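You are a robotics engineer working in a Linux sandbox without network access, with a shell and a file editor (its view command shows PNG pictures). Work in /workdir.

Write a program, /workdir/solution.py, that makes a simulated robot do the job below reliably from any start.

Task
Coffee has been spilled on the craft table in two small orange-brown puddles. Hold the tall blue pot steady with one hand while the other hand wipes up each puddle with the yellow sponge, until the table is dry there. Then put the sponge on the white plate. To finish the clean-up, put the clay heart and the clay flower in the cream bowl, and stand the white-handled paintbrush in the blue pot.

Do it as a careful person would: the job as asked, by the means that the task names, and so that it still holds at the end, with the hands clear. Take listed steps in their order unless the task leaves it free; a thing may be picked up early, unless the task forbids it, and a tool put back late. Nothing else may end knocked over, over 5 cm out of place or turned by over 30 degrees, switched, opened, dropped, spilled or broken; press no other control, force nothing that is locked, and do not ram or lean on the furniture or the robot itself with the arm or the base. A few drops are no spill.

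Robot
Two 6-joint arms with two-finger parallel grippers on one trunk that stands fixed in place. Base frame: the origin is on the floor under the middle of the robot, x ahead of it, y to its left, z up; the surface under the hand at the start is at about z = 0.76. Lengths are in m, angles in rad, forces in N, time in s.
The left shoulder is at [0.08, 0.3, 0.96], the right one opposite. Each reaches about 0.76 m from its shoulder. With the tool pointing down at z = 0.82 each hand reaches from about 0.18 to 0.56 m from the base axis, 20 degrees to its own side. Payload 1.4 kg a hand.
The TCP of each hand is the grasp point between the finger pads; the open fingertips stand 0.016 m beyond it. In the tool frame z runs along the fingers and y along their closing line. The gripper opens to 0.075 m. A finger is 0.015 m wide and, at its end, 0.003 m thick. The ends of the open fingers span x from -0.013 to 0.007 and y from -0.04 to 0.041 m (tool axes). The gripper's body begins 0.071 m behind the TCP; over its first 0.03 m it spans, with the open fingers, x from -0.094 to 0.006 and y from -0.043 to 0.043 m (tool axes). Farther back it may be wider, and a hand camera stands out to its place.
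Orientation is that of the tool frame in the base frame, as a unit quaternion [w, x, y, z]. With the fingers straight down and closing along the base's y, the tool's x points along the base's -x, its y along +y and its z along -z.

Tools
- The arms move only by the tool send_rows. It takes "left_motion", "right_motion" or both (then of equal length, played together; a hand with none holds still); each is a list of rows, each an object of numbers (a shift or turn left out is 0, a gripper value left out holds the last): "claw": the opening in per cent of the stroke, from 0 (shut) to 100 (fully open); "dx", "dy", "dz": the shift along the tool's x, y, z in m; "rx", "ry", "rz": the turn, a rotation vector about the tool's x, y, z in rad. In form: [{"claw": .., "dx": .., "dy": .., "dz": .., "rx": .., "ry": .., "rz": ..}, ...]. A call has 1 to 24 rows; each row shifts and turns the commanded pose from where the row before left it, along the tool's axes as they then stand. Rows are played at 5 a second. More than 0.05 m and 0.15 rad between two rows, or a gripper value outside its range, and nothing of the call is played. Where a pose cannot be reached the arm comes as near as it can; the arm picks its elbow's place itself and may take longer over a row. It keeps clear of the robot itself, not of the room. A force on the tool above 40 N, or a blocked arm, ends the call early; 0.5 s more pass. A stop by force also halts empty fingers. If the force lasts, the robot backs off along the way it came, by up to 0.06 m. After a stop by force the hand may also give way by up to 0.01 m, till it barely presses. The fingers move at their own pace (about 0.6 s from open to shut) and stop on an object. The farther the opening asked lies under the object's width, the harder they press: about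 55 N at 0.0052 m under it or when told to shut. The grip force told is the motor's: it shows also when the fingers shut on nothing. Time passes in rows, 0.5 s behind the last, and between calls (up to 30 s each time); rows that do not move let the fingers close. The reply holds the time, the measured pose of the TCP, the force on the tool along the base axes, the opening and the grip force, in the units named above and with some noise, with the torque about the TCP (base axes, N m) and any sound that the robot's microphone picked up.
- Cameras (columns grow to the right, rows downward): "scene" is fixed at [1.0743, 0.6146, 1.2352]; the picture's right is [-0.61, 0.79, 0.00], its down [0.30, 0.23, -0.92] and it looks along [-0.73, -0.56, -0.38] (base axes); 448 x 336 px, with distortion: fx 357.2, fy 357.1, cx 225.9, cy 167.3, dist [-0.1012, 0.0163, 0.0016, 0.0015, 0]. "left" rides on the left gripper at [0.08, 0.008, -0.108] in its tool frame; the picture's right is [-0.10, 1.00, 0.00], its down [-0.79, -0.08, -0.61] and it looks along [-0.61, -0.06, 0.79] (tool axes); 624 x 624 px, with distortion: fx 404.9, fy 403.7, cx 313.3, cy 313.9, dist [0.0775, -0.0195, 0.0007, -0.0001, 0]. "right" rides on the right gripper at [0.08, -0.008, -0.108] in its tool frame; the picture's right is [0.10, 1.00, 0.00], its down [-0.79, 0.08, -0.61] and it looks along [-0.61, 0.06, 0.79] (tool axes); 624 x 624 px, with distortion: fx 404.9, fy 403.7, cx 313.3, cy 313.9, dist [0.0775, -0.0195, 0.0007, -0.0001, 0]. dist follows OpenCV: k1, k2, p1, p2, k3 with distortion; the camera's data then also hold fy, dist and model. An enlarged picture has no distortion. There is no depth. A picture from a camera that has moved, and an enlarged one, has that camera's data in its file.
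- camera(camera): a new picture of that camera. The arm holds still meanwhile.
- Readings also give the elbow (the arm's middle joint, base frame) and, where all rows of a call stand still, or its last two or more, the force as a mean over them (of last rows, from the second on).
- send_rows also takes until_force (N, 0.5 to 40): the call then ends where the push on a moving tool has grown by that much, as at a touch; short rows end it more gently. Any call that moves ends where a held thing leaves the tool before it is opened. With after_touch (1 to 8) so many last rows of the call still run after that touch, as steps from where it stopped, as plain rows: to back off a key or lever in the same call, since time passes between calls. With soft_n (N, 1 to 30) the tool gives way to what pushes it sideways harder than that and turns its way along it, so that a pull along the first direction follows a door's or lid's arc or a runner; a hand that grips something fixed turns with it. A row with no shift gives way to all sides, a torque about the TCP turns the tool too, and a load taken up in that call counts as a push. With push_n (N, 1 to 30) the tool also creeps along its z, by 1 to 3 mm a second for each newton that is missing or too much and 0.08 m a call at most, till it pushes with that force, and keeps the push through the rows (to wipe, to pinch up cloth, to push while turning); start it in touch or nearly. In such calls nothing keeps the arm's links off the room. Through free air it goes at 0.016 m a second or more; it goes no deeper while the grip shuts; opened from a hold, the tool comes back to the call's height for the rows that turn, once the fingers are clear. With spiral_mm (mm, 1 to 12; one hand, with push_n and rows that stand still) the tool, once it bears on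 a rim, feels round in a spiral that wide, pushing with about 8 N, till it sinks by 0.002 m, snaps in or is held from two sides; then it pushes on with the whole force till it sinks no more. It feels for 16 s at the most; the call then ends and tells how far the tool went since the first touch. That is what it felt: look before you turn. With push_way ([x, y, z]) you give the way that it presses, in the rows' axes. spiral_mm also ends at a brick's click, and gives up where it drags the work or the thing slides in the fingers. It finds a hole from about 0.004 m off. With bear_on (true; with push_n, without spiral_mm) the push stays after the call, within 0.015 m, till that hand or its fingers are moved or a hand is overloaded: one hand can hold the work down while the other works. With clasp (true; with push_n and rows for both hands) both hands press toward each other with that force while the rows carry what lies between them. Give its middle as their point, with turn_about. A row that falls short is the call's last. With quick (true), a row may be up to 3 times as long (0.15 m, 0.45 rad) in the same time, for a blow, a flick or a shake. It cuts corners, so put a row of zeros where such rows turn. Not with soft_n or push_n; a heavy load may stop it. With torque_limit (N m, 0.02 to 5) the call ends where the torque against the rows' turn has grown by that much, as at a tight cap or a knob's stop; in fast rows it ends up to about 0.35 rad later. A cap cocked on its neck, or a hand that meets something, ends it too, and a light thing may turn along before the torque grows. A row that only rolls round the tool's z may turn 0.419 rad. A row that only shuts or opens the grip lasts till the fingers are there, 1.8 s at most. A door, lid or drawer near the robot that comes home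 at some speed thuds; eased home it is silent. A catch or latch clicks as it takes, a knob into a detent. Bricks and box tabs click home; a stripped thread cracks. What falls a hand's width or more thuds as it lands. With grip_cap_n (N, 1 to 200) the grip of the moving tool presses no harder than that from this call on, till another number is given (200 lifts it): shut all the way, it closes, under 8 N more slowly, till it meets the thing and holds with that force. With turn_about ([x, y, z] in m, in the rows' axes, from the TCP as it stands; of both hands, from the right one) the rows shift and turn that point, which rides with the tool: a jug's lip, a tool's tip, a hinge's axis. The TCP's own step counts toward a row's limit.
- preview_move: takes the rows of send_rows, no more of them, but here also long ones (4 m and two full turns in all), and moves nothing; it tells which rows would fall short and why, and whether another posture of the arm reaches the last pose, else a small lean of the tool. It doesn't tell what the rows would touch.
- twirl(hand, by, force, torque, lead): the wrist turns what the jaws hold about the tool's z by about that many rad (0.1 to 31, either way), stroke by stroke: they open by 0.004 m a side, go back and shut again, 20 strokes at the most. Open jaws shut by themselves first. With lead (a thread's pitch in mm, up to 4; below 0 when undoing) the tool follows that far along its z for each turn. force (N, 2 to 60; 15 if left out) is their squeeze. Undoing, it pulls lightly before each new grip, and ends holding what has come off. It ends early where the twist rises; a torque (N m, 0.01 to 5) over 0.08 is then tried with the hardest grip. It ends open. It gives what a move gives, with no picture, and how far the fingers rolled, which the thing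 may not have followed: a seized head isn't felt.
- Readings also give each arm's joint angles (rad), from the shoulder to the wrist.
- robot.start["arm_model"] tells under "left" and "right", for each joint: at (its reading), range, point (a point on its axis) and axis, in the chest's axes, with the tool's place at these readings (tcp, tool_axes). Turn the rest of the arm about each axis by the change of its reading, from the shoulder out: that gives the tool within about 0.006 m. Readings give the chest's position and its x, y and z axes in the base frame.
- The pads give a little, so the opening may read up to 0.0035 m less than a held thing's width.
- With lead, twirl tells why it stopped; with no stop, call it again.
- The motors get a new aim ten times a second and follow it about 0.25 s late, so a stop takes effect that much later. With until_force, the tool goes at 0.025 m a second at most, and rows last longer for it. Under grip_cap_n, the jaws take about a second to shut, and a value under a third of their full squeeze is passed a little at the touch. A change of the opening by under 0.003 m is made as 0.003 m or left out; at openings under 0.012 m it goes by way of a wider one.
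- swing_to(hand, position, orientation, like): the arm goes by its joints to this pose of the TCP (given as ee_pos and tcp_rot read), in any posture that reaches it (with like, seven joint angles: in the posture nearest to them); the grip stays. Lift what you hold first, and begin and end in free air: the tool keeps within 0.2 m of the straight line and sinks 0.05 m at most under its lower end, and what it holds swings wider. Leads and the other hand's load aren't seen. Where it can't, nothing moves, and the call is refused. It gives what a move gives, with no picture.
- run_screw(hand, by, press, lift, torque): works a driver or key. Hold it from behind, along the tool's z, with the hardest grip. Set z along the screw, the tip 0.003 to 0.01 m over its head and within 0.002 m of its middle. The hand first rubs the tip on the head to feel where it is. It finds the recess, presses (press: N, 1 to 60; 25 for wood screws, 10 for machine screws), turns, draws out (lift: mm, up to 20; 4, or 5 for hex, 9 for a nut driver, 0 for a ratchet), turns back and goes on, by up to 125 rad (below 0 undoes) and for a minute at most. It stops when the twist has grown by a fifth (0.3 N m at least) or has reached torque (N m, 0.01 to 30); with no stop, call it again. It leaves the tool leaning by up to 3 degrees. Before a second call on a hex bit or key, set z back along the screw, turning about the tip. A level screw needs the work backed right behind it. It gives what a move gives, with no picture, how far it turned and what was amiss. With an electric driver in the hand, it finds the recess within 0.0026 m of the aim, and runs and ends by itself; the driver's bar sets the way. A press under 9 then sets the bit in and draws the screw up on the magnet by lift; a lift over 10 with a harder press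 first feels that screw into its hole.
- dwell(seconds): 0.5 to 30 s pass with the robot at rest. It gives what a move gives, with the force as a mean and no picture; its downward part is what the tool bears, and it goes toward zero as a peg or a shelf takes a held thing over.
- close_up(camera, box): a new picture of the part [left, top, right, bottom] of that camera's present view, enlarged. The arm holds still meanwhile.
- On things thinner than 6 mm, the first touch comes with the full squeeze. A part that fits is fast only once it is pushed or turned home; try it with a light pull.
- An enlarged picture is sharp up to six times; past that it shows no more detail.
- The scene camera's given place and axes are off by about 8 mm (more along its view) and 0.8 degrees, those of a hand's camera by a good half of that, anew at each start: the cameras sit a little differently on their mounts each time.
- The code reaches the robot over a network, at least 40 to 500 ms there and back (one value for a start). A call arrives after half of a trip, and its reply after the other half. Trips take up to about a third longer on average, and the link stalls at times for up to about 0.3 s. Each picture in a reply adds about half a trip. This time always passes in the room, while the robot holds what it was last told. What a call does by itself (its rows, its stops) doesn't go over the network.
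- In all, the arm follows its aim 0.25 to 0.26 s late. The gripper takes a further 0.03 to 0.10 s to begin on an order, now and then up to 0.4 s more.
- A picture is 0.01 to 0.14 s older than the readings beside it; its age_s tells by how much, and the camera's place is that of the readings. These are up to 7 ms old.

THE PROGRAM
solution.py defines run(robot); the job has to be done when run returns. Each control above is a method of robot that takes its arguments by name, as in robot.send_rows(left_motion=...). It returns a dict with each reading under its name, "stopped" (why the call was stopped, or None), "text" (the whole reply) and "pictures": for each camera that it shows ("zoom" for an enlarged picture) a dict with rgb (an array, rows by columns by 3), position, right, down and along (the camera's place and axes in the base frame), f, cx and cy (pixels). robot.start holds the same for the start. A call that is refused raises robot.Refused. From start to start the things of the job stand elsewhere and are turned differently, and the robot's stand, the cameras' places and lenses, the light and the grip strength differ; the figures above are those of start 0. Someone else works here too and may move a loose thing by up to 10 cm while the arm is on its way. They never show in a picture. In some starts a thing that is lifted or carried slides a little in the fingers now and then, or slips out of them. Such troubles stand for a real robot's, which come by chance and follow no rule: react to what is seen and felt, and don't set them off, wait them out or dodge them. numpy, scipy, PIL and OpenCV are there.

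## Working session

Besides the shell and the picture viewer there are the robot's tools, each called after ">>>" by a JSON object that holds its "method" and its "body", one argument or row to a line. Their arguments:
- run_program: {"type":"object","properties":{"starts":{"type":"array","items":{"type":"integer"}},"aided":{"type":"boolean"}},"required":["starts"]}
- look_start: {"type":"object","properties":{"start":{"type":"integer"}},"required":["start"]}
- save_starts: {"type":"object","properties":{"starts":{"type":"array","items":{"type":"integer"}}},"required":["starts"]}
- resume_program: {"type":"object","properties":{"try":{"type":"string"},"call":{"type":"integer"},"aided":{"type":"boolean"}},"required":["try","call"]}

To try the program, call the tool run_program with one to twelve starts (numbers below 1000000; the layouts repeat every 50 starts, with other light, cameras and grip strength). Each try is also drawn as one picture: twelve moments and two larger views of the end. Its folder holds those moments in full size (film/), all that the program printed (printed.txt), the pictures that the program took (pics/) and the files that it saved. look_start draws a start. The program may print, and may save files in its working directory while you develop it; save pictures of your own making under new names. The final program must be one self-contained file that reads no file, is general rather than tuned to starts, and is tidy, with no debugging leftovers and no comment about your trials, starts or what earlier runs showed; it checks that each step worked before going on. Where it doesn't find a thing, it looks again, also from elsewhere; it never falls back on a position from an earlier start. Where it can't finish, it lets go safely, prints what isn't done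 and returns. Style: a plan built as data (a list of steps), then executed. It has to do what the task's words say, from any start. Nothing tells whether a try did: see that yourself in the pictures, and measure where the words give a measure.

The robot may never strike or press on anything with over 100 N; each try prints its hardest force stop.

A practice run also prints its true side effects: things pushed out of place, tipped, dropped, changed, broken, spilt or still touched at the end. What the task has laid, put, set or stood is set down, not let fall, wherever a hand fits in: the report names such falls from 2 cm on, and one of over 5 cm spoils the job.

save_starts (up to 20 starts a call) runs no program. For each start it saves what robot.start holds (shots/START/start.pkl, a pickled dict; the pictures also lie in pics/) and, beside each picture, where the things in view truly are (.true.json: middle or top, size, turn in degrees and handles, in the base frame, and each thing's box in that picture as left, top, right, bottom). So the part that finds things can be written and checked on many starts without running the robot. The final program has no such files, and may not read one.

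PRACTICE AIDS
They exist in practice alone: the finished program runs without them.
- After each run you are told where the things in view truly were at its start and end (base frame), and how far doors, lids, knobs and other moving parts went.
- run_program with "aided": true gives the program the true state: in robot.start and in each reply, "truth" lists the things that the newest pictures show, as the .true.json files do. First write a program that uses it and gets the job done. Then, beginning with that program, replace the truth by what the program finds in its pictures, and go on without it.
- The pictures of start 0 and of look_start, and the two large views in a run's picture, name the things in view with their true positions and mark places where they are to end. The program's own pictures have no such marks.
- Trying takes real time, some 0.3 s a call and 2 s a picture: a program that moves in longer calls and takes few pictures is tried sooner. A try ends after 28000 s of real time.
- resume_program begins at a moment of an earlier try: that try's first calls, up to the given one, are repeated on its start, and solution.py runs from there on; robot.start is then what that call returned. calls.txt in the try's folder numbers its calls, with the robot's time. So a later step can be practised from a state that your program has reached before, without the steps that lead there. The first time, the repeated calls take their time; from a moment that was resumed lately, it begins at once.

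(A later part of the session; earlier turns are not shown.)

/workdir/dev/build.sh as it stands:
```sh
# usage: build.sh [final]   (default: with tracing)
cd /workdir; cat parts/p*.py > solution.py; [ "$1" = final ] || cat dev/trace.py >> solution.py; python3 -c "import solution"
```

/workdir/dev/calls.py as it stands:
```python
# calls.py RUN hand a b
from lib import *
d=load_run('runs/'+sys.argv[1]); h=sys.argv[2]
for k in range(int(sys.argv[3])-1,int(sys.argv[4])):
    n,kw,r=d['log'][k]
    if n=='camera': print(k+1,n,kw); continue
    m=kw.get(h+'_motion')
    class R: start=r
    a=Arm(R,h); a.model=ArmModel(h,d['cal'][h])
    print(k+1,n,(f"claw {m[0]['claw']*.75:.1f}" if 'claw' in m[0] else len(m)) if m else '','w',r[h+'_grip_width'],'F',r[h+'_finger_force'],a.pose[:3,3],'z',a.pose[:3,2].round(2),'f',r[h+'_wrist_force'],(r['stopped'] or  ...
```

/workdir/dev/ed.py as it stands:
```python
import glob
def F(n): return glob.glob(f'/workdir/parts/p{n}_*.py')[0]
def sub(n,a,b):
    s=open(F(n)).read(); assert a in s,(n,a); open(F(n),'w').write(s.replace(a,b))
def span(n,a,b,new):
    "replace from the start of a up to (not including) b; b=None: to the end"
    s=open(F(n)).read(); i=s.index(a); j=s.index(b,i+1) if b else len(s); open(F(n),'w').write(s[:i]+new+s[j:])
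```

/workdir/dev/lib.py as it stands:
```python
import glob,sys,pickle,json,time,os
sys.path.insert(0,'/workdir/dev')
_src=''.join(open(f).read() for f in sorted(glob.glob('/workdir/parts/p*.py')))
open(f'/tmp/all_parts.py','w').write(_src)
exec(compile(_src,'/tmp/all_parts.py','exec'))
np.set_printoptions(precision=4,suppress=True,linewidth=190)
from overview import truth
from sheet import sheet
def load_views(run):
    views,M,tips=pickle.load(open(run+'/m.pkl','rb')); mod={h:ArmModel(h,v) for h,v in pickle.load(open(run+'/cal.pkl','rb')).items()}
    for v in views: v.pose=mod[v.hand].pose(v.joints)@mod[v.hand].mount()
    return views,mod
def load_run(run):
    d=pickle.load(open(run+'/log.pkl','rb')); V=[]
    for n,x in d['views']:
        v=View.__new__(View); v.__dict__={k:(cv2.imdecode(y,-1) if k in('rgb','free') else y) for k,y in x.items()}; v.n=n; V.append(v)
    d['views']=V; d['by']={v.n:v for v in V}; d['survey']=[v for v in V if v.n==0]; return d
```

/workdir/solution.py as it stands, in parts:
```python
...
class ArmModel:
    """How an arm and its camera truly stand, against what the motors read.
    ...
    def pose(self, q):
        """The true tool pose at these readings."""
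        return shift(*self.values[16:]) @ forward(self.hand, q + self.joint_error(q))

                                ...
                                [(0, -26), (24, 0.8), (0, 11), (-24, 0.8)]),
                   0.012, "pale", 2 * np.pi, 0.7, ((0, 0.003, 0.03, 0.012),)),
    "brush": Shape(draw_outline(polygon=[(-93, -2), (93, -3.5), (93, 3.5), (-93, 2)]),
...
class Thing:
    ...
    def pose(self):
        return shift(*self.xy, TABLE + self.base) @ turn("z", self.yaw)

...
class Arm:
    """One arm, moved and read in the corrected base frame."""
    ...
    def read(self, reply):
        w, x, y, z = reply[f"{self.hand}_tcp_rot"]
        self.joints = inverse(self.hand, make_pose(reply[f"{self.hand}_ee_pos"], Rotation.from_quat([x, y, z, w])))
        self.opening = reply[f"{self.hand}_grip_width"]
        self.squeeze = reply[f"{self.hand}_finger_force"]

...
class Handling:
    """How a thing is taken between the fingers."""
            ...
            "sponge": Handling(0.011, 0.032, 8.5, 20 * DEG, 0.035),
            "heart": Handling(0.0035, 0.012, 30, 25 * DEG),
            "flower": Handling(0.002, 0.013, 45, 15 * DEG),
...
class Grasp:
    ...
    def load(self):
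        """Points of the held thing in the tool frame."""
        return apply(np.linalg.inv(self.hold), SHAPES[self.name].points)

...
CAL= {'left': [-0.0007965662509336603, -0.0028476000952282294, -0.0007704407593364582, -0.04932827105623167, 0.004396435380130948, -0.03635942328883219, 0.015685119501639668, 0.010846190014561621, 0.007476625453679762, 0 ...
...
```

View /tmp/a.png

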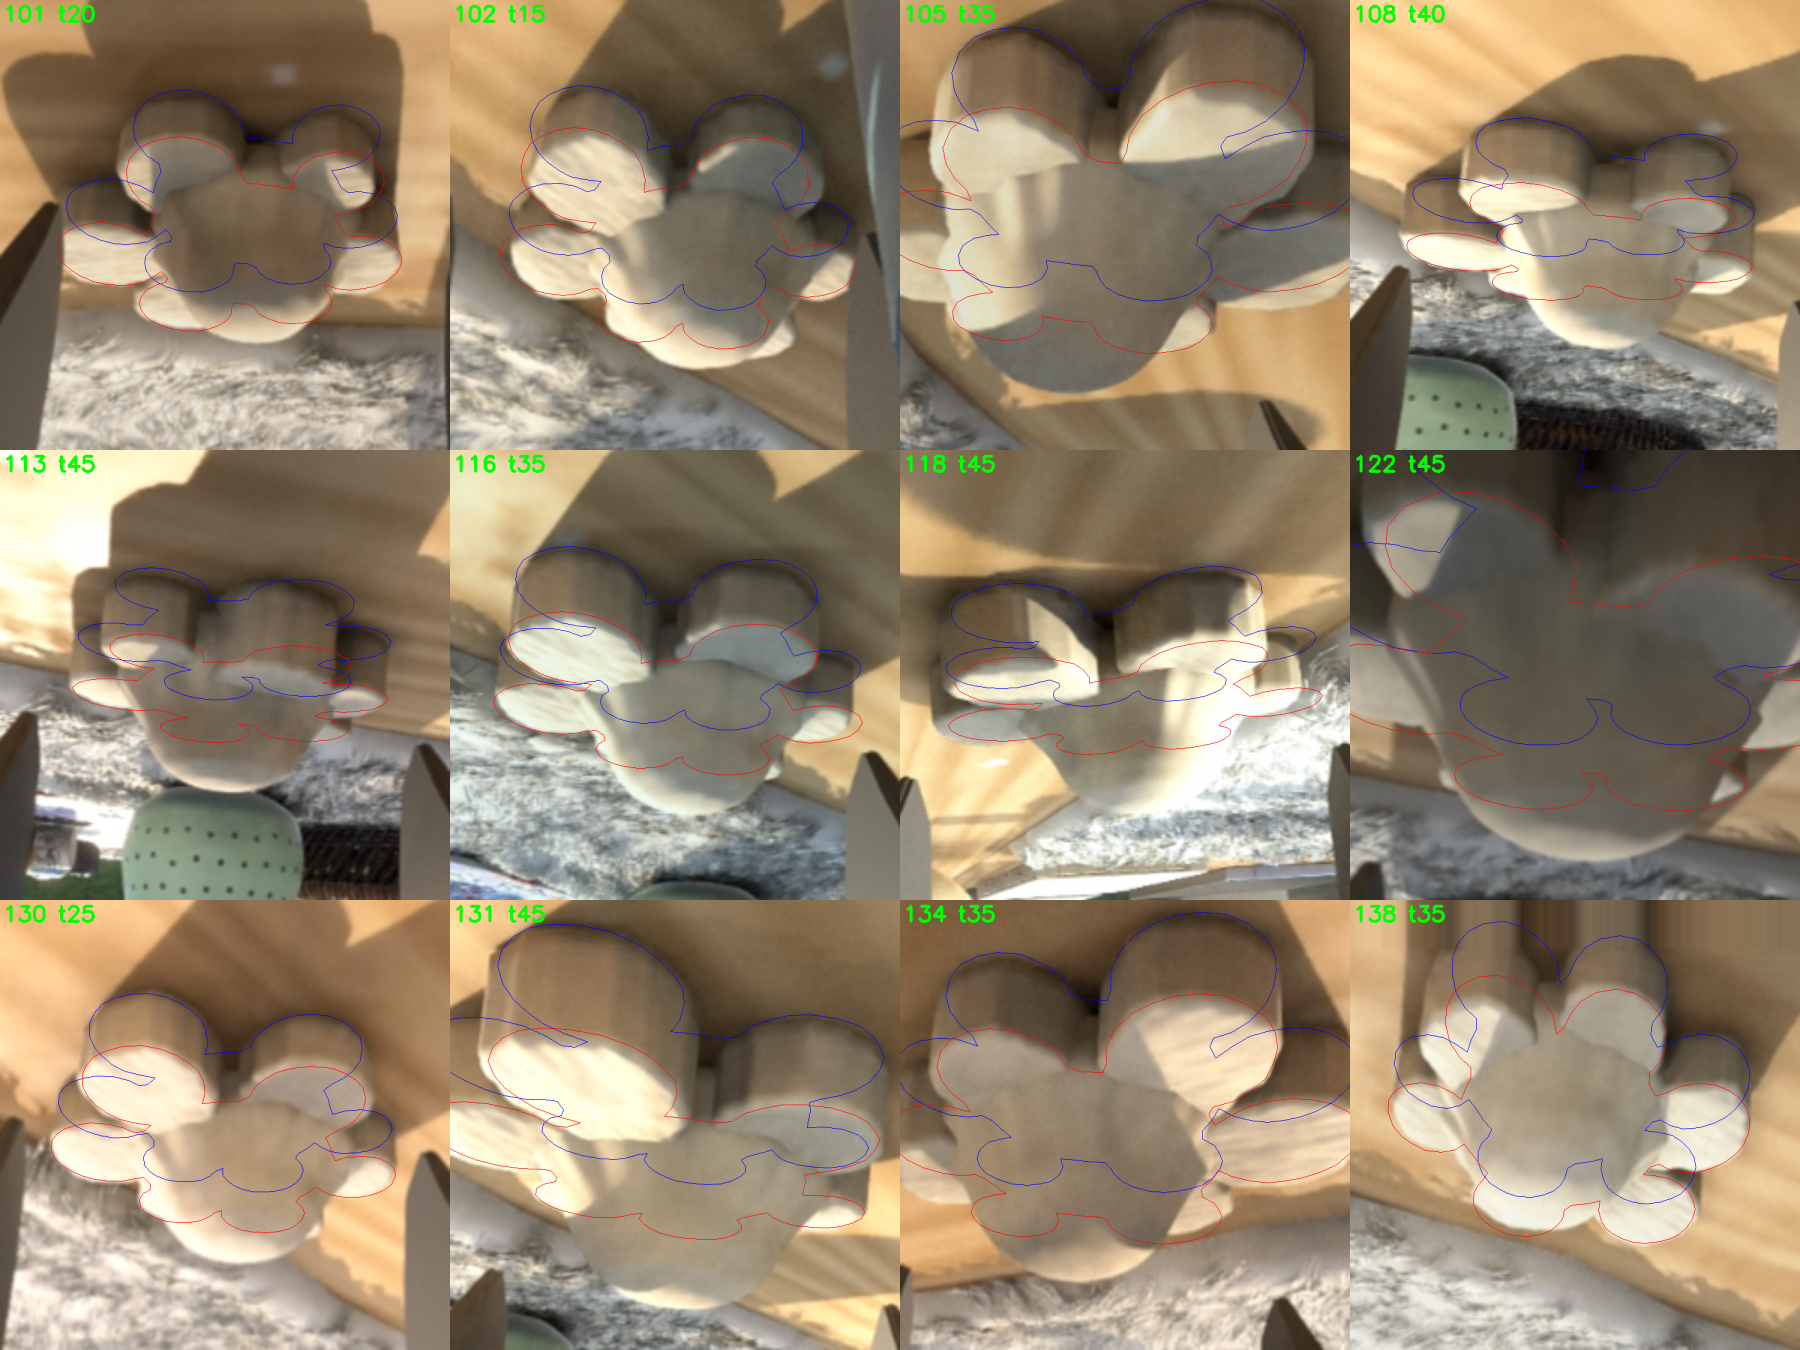

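```bash
cd /workdir && python - <<'E'
import sys; sys.path.insert(0,'dev')
from ed import *
sub(3,'''0.012, "pale", 2 * np.pi, 0.7, ((0, 0.003, 0.03, 0.012),)),''','''0.01, "pale", 2 * np.pi, 0.7, ((0, 0.003, 0.03, 0.012),)),''')
sub(6,'Handling(0.0035, 0.012, 30','Handling(0.003, 0.009, 30')
E
cat parts/p*.py > solution.py && python - <<'E' >> solution.py
import pickle
d=pickle.load(open('/workdir/runs/021_start130/log.pkl','rb'))
print('CAL=',{h:v.tolist() for h,v in d['cal'].items()})
print('ROWS=',d['log'][147][1]['right_motion'])
print('''
def run(robot):
    np.set_printoptions(precision=4,suppress=True)
    a=Arm(robot,"right"); a.model=ArmModel("right",np.array(CAL["right"]))
    for k in range(0,len(ROWS),2):
        r=robot.send_rows(right_motion=ROWS[k:k+2]); a.read(r)
        t=next((x for x in r["truth"] if x["name"]=="clay flower"),{})
        print(k,a.pose[:3,3],a.opening,a.squeeze,r["right_wrist_force"],t.get("centre"),t.get("tilt"),r["stopped"])
''')
E
python dev/calls.py 021_start130 right 143 149
```

```text
143 send_rows 1 w 0.0749 F 0.2 [ 0.603  -0.2517  0.8072] z [ 0.32  0.28 -0.9 ] f [-5.0, -0.8, 1.5]  []
144 send_rows 1 w 0.0749 F 0.0 [ 0.6025 -0.2523  0.8039] z [ 0.32  0.28 -0.91] f [-9.4, -1.5, 1.1]  []
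145 camera {'camera': 'right'}
146 send_rows 4 w 0.0749 F 0.0 [ 0.6018 -0.2523  0.7794] z [ 0.32  0.28 -0.91] f [-3.2, -0.3, 3.5]  []
147 send_rows claw 0.0 w 0.0587 F 43.4 [ 0.6012 -0.252   0.7793] z [ 0.31  0.28 -0.91] f [1.2, 0.0, 2.5]  []
148 send_rows 11 w 0.0 F 1.4 [ 0.5888 -0.2585  0.8178] z [ 0.3   0.28 -0.91] f [-0.4, 0.5, 0.2] stopped in row 7 (right hand): the held thing left []
149 dwell  w 0.0 F 0.9 [ 0.5889 -0.2585  0.8179] z [ 0.3   0.28 -0.91] f [-0.5, 0.7, -0.2]  []
```

>>> {"method": "resume_program", "body": {
  "try": "021_start130",
  "call": 147,
  "aided": true
}}

```text
start 130: the program ran to its end; ended at 334 s after 6 calls; force stops 0; side effects: clay flower is still touched; picture: runs/023_start130/film.png
truly, at the start (base frame, m): brush pot middle [0.536, -0.139, 0.808], turned 83.0 degrees; sponge middle [0.488, 0.092, 0.776]; side plate middle [0.565, 0.341, 0.77], turned -66.0 degrees; clay heart middle [0.625, -0.318, 0.766], turned 76.0 degrees; cereal bowl middle [0.518, -0.472, 0.794], turned 137.0 degrees; clay flower middle [0.631, -0.18, 0.777], turned 180.0 degrees; flat paintbrush middle [0.418, -0.257, 0.764], turned -1.0 degrees; brush pot top [0.536, -0.139, 0.764], turned 83.0 degrees
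truly, at the end (base frame, m): brush pot middle [0.537, -0.136, 0.808], turned 83.0 degrees; sponge middle [0.566, 0.342, 0.782]; side plate middle [0.565, 0.341, 0.77], turned -66.0 degrees; clay heart middle [0.52, -0.477, 0.774], turned 44.0 degrees; cereal bowl middle [0.518, -0.472, 0.794], turned 137.0 degrees; clay flower middle [0.593, -0.251, 0.843], turned 179.0 degrees; flat paintbrush middle [0.418, -0.257, 0.764], turned -1.0 degrees; brush pot top [0.537, -0.136, 0.764], turned 83.0 degrees; right table drawer middle [0.579, -0.39, 0.653], slid to 0.0 (shut 0.0, open 0.33); water pot middle [0.793, -0.016, 0.8], turned 180.0 degrees; paint cap middle [0.921, -0.281, 0.861], turned 180.0 degrees; silver bottle flip lid middle [0.921, -0.281, 0.872], turned to -0.0 degrees (shut 0.0, open 150.0); silver paint bottle middle [0.921, -0.281, 0.819], turned 180.0 degrees; raw sienna paint bottle middle [0.915, -0.178, 0.789], turned -4.0 degrees; paint cap middle [0.919, -0.136, 0.789], turned -4.0 degrees; raw sienna bottle flip lid middle [0.92, -0.125, 0.789], turned to 0.0 degrees (shut 0.0, open 150.0)
truly, parts that move: left table drawer slides from 0 (shut) to 330 (open) mm: 0 at the start, 0 to 0 on the way, 0 at the end; right table drawer slides from 0 (shut) to 330 (open) mm: 0 at the start, 0 to 0 on the way, 0 at the end; silver bottle flip lid turns from 0 (shut) to 150 (open) degrees: -0 at the start, -0 to -0 on the way, -0 at the end; raw sienna bottle flip lid turns from 0 (shut) to 150 (open) degrees: 0 at the start, 0 to 0 on the way, 0 at the end; snow white bottle flip lid turns from 0 (shut) to 150 (open) degrees: -0 at the start, -0 to -0 on the way, -0 at the end
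0 [ 0.6008 -0.2528  0.7812] 0.0587 43.8 [9.7, 0.0, -2.6] [0.619, -0.232, 0.778] 0 None
2 [ 0.5935 -0.2532  0.7864] 0.0598 0.1 [-1.9, 0.2, -2.6] [0.611, -0.233, 0.777] 0 None
4 [ 0.5929 -0.2563  0.8107] 0.0587 42.8 [7.1, 0.5, -1.2] [0.611, -0.234, 0.803] 1 None
6 [ 0.5849 -0.263   0.8272] 0.0587 42.2 [9.2, 0.3, -2.0] [0.602, -0.241, 0.818] 1 None
8 [ 0.58   -0.2695  0.8443] 0.0587 41.9 [6.8, 0.9, -1.9] [0.597, -0.248, 0.835] 1 None
10 [ 0.5761 -0.2725  0.8521] 0.0587 42.7 [3.0, 0.3, -2.0] [0.593, -0.251, 0.843] 1 None
```

```bash
cd /workdir && sed -i 's/r=robot.send_rows(right_motion=ROWS\[k:k+2\])/r=robot.send_rows(right_motion=ROWS[k:k+2],grip_cap_n=200)/' solution.py && tail -8 solution.py | cut -c1-150
```

```text
def run(robot):
    np.set_printoptions(precision=4,suppress=True)
    a=Arm(robot,"right"); a.model=ArmModel("right",np.array(CAL["right"]))
    for k in range(0,len(ROWS),2):
        r=robot.send_rows(right_motion=ROWS[k:k+2],grip_cap_n=200); a.read(r)
        t=next((x for x in r["truth"] if x["name"]=="clay flower"),{})
        print(k,a.pose[:3,3],a.opening,a.squeeze,r["right_wrist_force"],t.get("centre"),t.get("tilt"),r["stopped"])
```

>>> {"method": "resume_program", "body": {
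  "try": "021_start130",
  "call": 147,
  "aided": true
}}

```text
start 130: the program ran to its end; ended at 334 s after 6 calls; force stops 0; side effects: clay flower is still touched; picture: runs/024_start130/film.png
truly, at the start (base frame, m): brush pot middle [0.536, -0.139, 0.808], turned 83.0 degrees; sponge middle [0.488, 0.092, 0.776]; side plate middle [0.565, 0.341, 0.77], turned -66.0 degrees; clay heart middle [0.625, -0.318, 0.766], turned 76.0 degrees; cereal bowl middle [0.518, -0.472, 0.794], turned 137.0 degrees; clay flower middle [0.631, -0.18, 0.777], turned 180.0 degrees; flat paintbrush middle [0.418, -0.257, 0.764], turned -1.0 degrees; brush pot top [0.536, -0.139, 0.764], turned 83.0 degrees
truly, at the end (base frame, m): brush pot middle [0.537, -0.136, 0.808], turned 83.0 degrees; sponge middle [0.566, 0.342, 0.782]; side plate middle [0.565, 0.341, 0.77], turned -66.0 degrees; cereal bowl middle [0.518, -0.472, 0.794], turned 137.0 degrees; clay flower middle [0.593, -0.251, 0.848], turned 179.0 degrees; flat paintbrush middle [0.418, -0.257, 0.764], turned -1.0 degrees; brush pot top [0.537, -0.136, 0.764], turned 83.0 degrees; water pot middle [0.793, -0.016, 0.8], turned 180.0 degrees; paint cap middle [0.921, -0.281, 0.861], turned 180.0 degrees; silver bottle flip lid middle [0.921, -0.281, 0.872], turned to -0.0 degrees (shut 0.0, open 150.0); silver paint bottle middle [0.921, -0.281, 0.819], turned 180.0 degrees; raw sienna paint bottle middle [0.915, -0.178, 0.789], turned -4.0 degrees; paint cap middle [0.919, -0.136, 0.789], turned -4.0 degrees; raw sienna bottle flip lid middle [0.92, -0.125, 0.789], turned to 0.0 degrees (shut 0.0, open 150.0); snow white paint bottle middle [0.948, -0.204, 0.796], turned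 -37.0 degrees; paint cap middle [0.947, -0.163, 0.802], turned -37.0 degrees
truly, parts that move: silver bottle flip lid turns from 0 (shut) to 150 (open) degrees: -0 at the start, -0 to -0 on the way, -0 at the end; raw sienna bottle flip lid turns from 0 (shut) to 150 (open) degrees: 0 at the start, 0 to 0 on the way, 0 at the end
0 [ 0.6008 -0.2528  0.7812] 0.0587 43.8 [9.7, 0.0, -2.6] [0.619, -0.232, 0.778] 0 None
2 [ 0.596  -0.2533  0.7899] 0.0587 43.9 [8.0, 0.5, -2.8] [0.614, -0.233, 0.785] 2 None
4 [ 0.5903 -0.2567  0.8086] 0.0587 43.8 [-4.7, 0.2, -1.5] [0.608, -0.235, 0.805] 1 None
6 [ 0.5858 -0.2633  0.8276] 0.0587 43.2 [4.8, 0.3, -2.7] [0.604, -0.241, 0.823] 1 None
8 [ 0.5797 -0.2696  0.8445] 0.0587 43.9 [7.7, 0.1, -2.2] [0.597, -0.248, 0.84] 1 None
10 [ 0.5759 -0.2728  0.8525] 0.0587 43.9 [6.8, 0.6, -1.4] [0.593, -0.251, 0.848] 1 None
```

```bash
cd /workdir && sh dev/build.sh && wc -l parts/*.py && cat parts/p5_arm.py
```

```text
  190 parts/p1_kin.py
  178 parts/p2_view.py
  320 parts/p3_find.py
   85 parts/p4_room.py
  124 parts/p5_arm.py
  386 parts/p6_plan.py
  200 parts/p7_look.py
  332 parts/p8_steps.py
   47 parts/p9_run.py
 1862 total
# ---------------------------------------------------------------------------- arms

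class Trouble(Exception):
    """A step did not go as planned, and may be tried again."""


class Blocked(Trouble):
    """An arm has not moved, because something is in its way."""


class Stuck(Exception):
    """A step cannot be done."""


class Arm:
    """One arm, moved and read in the corrected base frame."""
    LAG = np.array([0.015, 0.03, 0.03, 0.03, 0.02, 0.02])      # most that free joints trail their aim

    def __init__(self, robot, hand):
        self.robot, self.hand, self.model = robot, hand, ArmModel(hand)
        self.read(robot.start)
        self.aim = self.joints
        self.grasp = None
        self.way_out = []           # poses that lead back from a thing into free air
        self.reserved = []

    def read(self, reply):
        w, x, y, z = reply[f"{self.hand}_tcp_rot"]
        self.joints = inverse(self.hand, make_pose(reply[f"{self.hand}_ee_pos"], Rotation.from_quat([x, y, z, w])))
        self.opening = reply[f"{self.hand}_grip_width"]
        self.squeeze = reply[f"{self.hand}_finger_force"]

    @property
    def pose(self):
        return self.model.pose(self.joints)

    @property
    def balls(self):
        """The hand and what it carries; a dish that it holds stays on the table."""
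        balls, carries = hand_balls(self.hand, self.opening), self.grasp and self.grasp.name not in HOLLOWS
        return np.vstack([balls, at_height(self.grasp.load, 0.0)]) if carries else balls

    @property
    def held(self):
        """The held thing, as it would lie on the table under the hand."""
        pose = self.pose @ np.linalg.inv(self.grasp.hold)
        return Thing(self.grasp.name, pose[:2, 3], np.arctan2(pose[1, 0], pose[0, 0]))

    @contextmanager
    def reserving(self, poses):
        """Keep the other arm out of the room that this one needs at these poses."""
        self.reserved = poses
        try:
            yield
        finally:
            self.reserved = []

    def send(self, rows, **options):
        reply = self.robot.send_rows(**{f"{self.hand}_motion": rows}, **options)
        self.read(reply)
        hitch = reply["stopped"] or "out of reach" in reply["text"] and f"the {self.hand} hand fell short"
        if hitch:
            self.aim = self.joints
        return hitch

    def drive(self, path):
        """Play a path of joint readings."""
        while len(path):
            part, path = path[:24], path[24:]
            poses = forward(self.hand, np.array([self.aim, *part]))
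            self.aim = part[-1]
            hitch = self.send([dict(zip(("dx", "dy", "dz", "rx", "ry", "rz"), twist_between(a, b).tolist()))
                               for a, b in zip(poses, poses[1:])])
            if hitch:
                raise Trouble(hitch)

    def follow(self, *poses, step=0.012):
        """Lead the aim through the poses on straight lines."""
        corners = [self.model.pose(self.aim), *poses]
        self.drive(self.model.joints(np.vstack([line(a, b, step) for a, b in zip(corners, corners[1:])])))

    def slide(self, pose, step=0.008):
        """Go straight to the pose, keeping the lead that the aim now has over the soft joints."""
        lead = np.clip(self.aim - self.joints, -self.LAG, self.LAG)
        self.drive(self.model.joints(line(self.pose, pose, step)) + lead)

    def settle(self, pose, tolerance=0.0015):
        for _ in range(3):
            if norm(twist_between(self.pose, pose)[:3]) > tolerance:
                self.slide(pose)

    def grip(self, opening, force=200):
        self.send([{"claw": float(np.clip(100 * opening / FULL_OPENING, 0, 100))}, {"dx": 0}], grip_cap_n=force)

    def open_to(self, opening):
        if abs(self.opening - opening) > 0.002:
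            self.grip(opening)

    def withdraw(self):
        way, self.way_out = self.way_out, []
        if way:
            self.follow(*way, step=0.01)

    def locate(self, view):
        """Give a view its true pose, and mask what the hand and its load hide in it."""
        tool = self.model.pose(view.joints)
        view.pose = tool @ self.model.mount()
        parts = [np.array(list(product((-0.094, 0.008), (-0.075, 0.075), (-0.056, -0.09))))]
        parts += [np.array([(x, side * y, z) for z, edge, thick in FINGER_SLICES + ((0.016, -0.008, 0.003),)
                            for x in (edge, 0.0065) for y in (self.opening / 2, self.opening / 2 + thick)])
                  for side in (-1, 1)]
        if self.grasp:
            parts.append(1.15 * self.grasp.load)
        hidden = np.zeros_like(view.free)
        for part in parts:
            pixels = np.clip(view.project(apply(tool, part)), -9000, 9000).astype(np.int32)
            cv2.fillConvexPoly(hidden, cv2.convexHull(pixels), 1)
        view.free = (~grow(hidden, round(0.008 * view.focal[0]))).astype(np.uint8)
        return view

    def picture(self):
        return View(self.robot.camera(camera=self.hand)["pictures"][self.hand], self.hand)
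```

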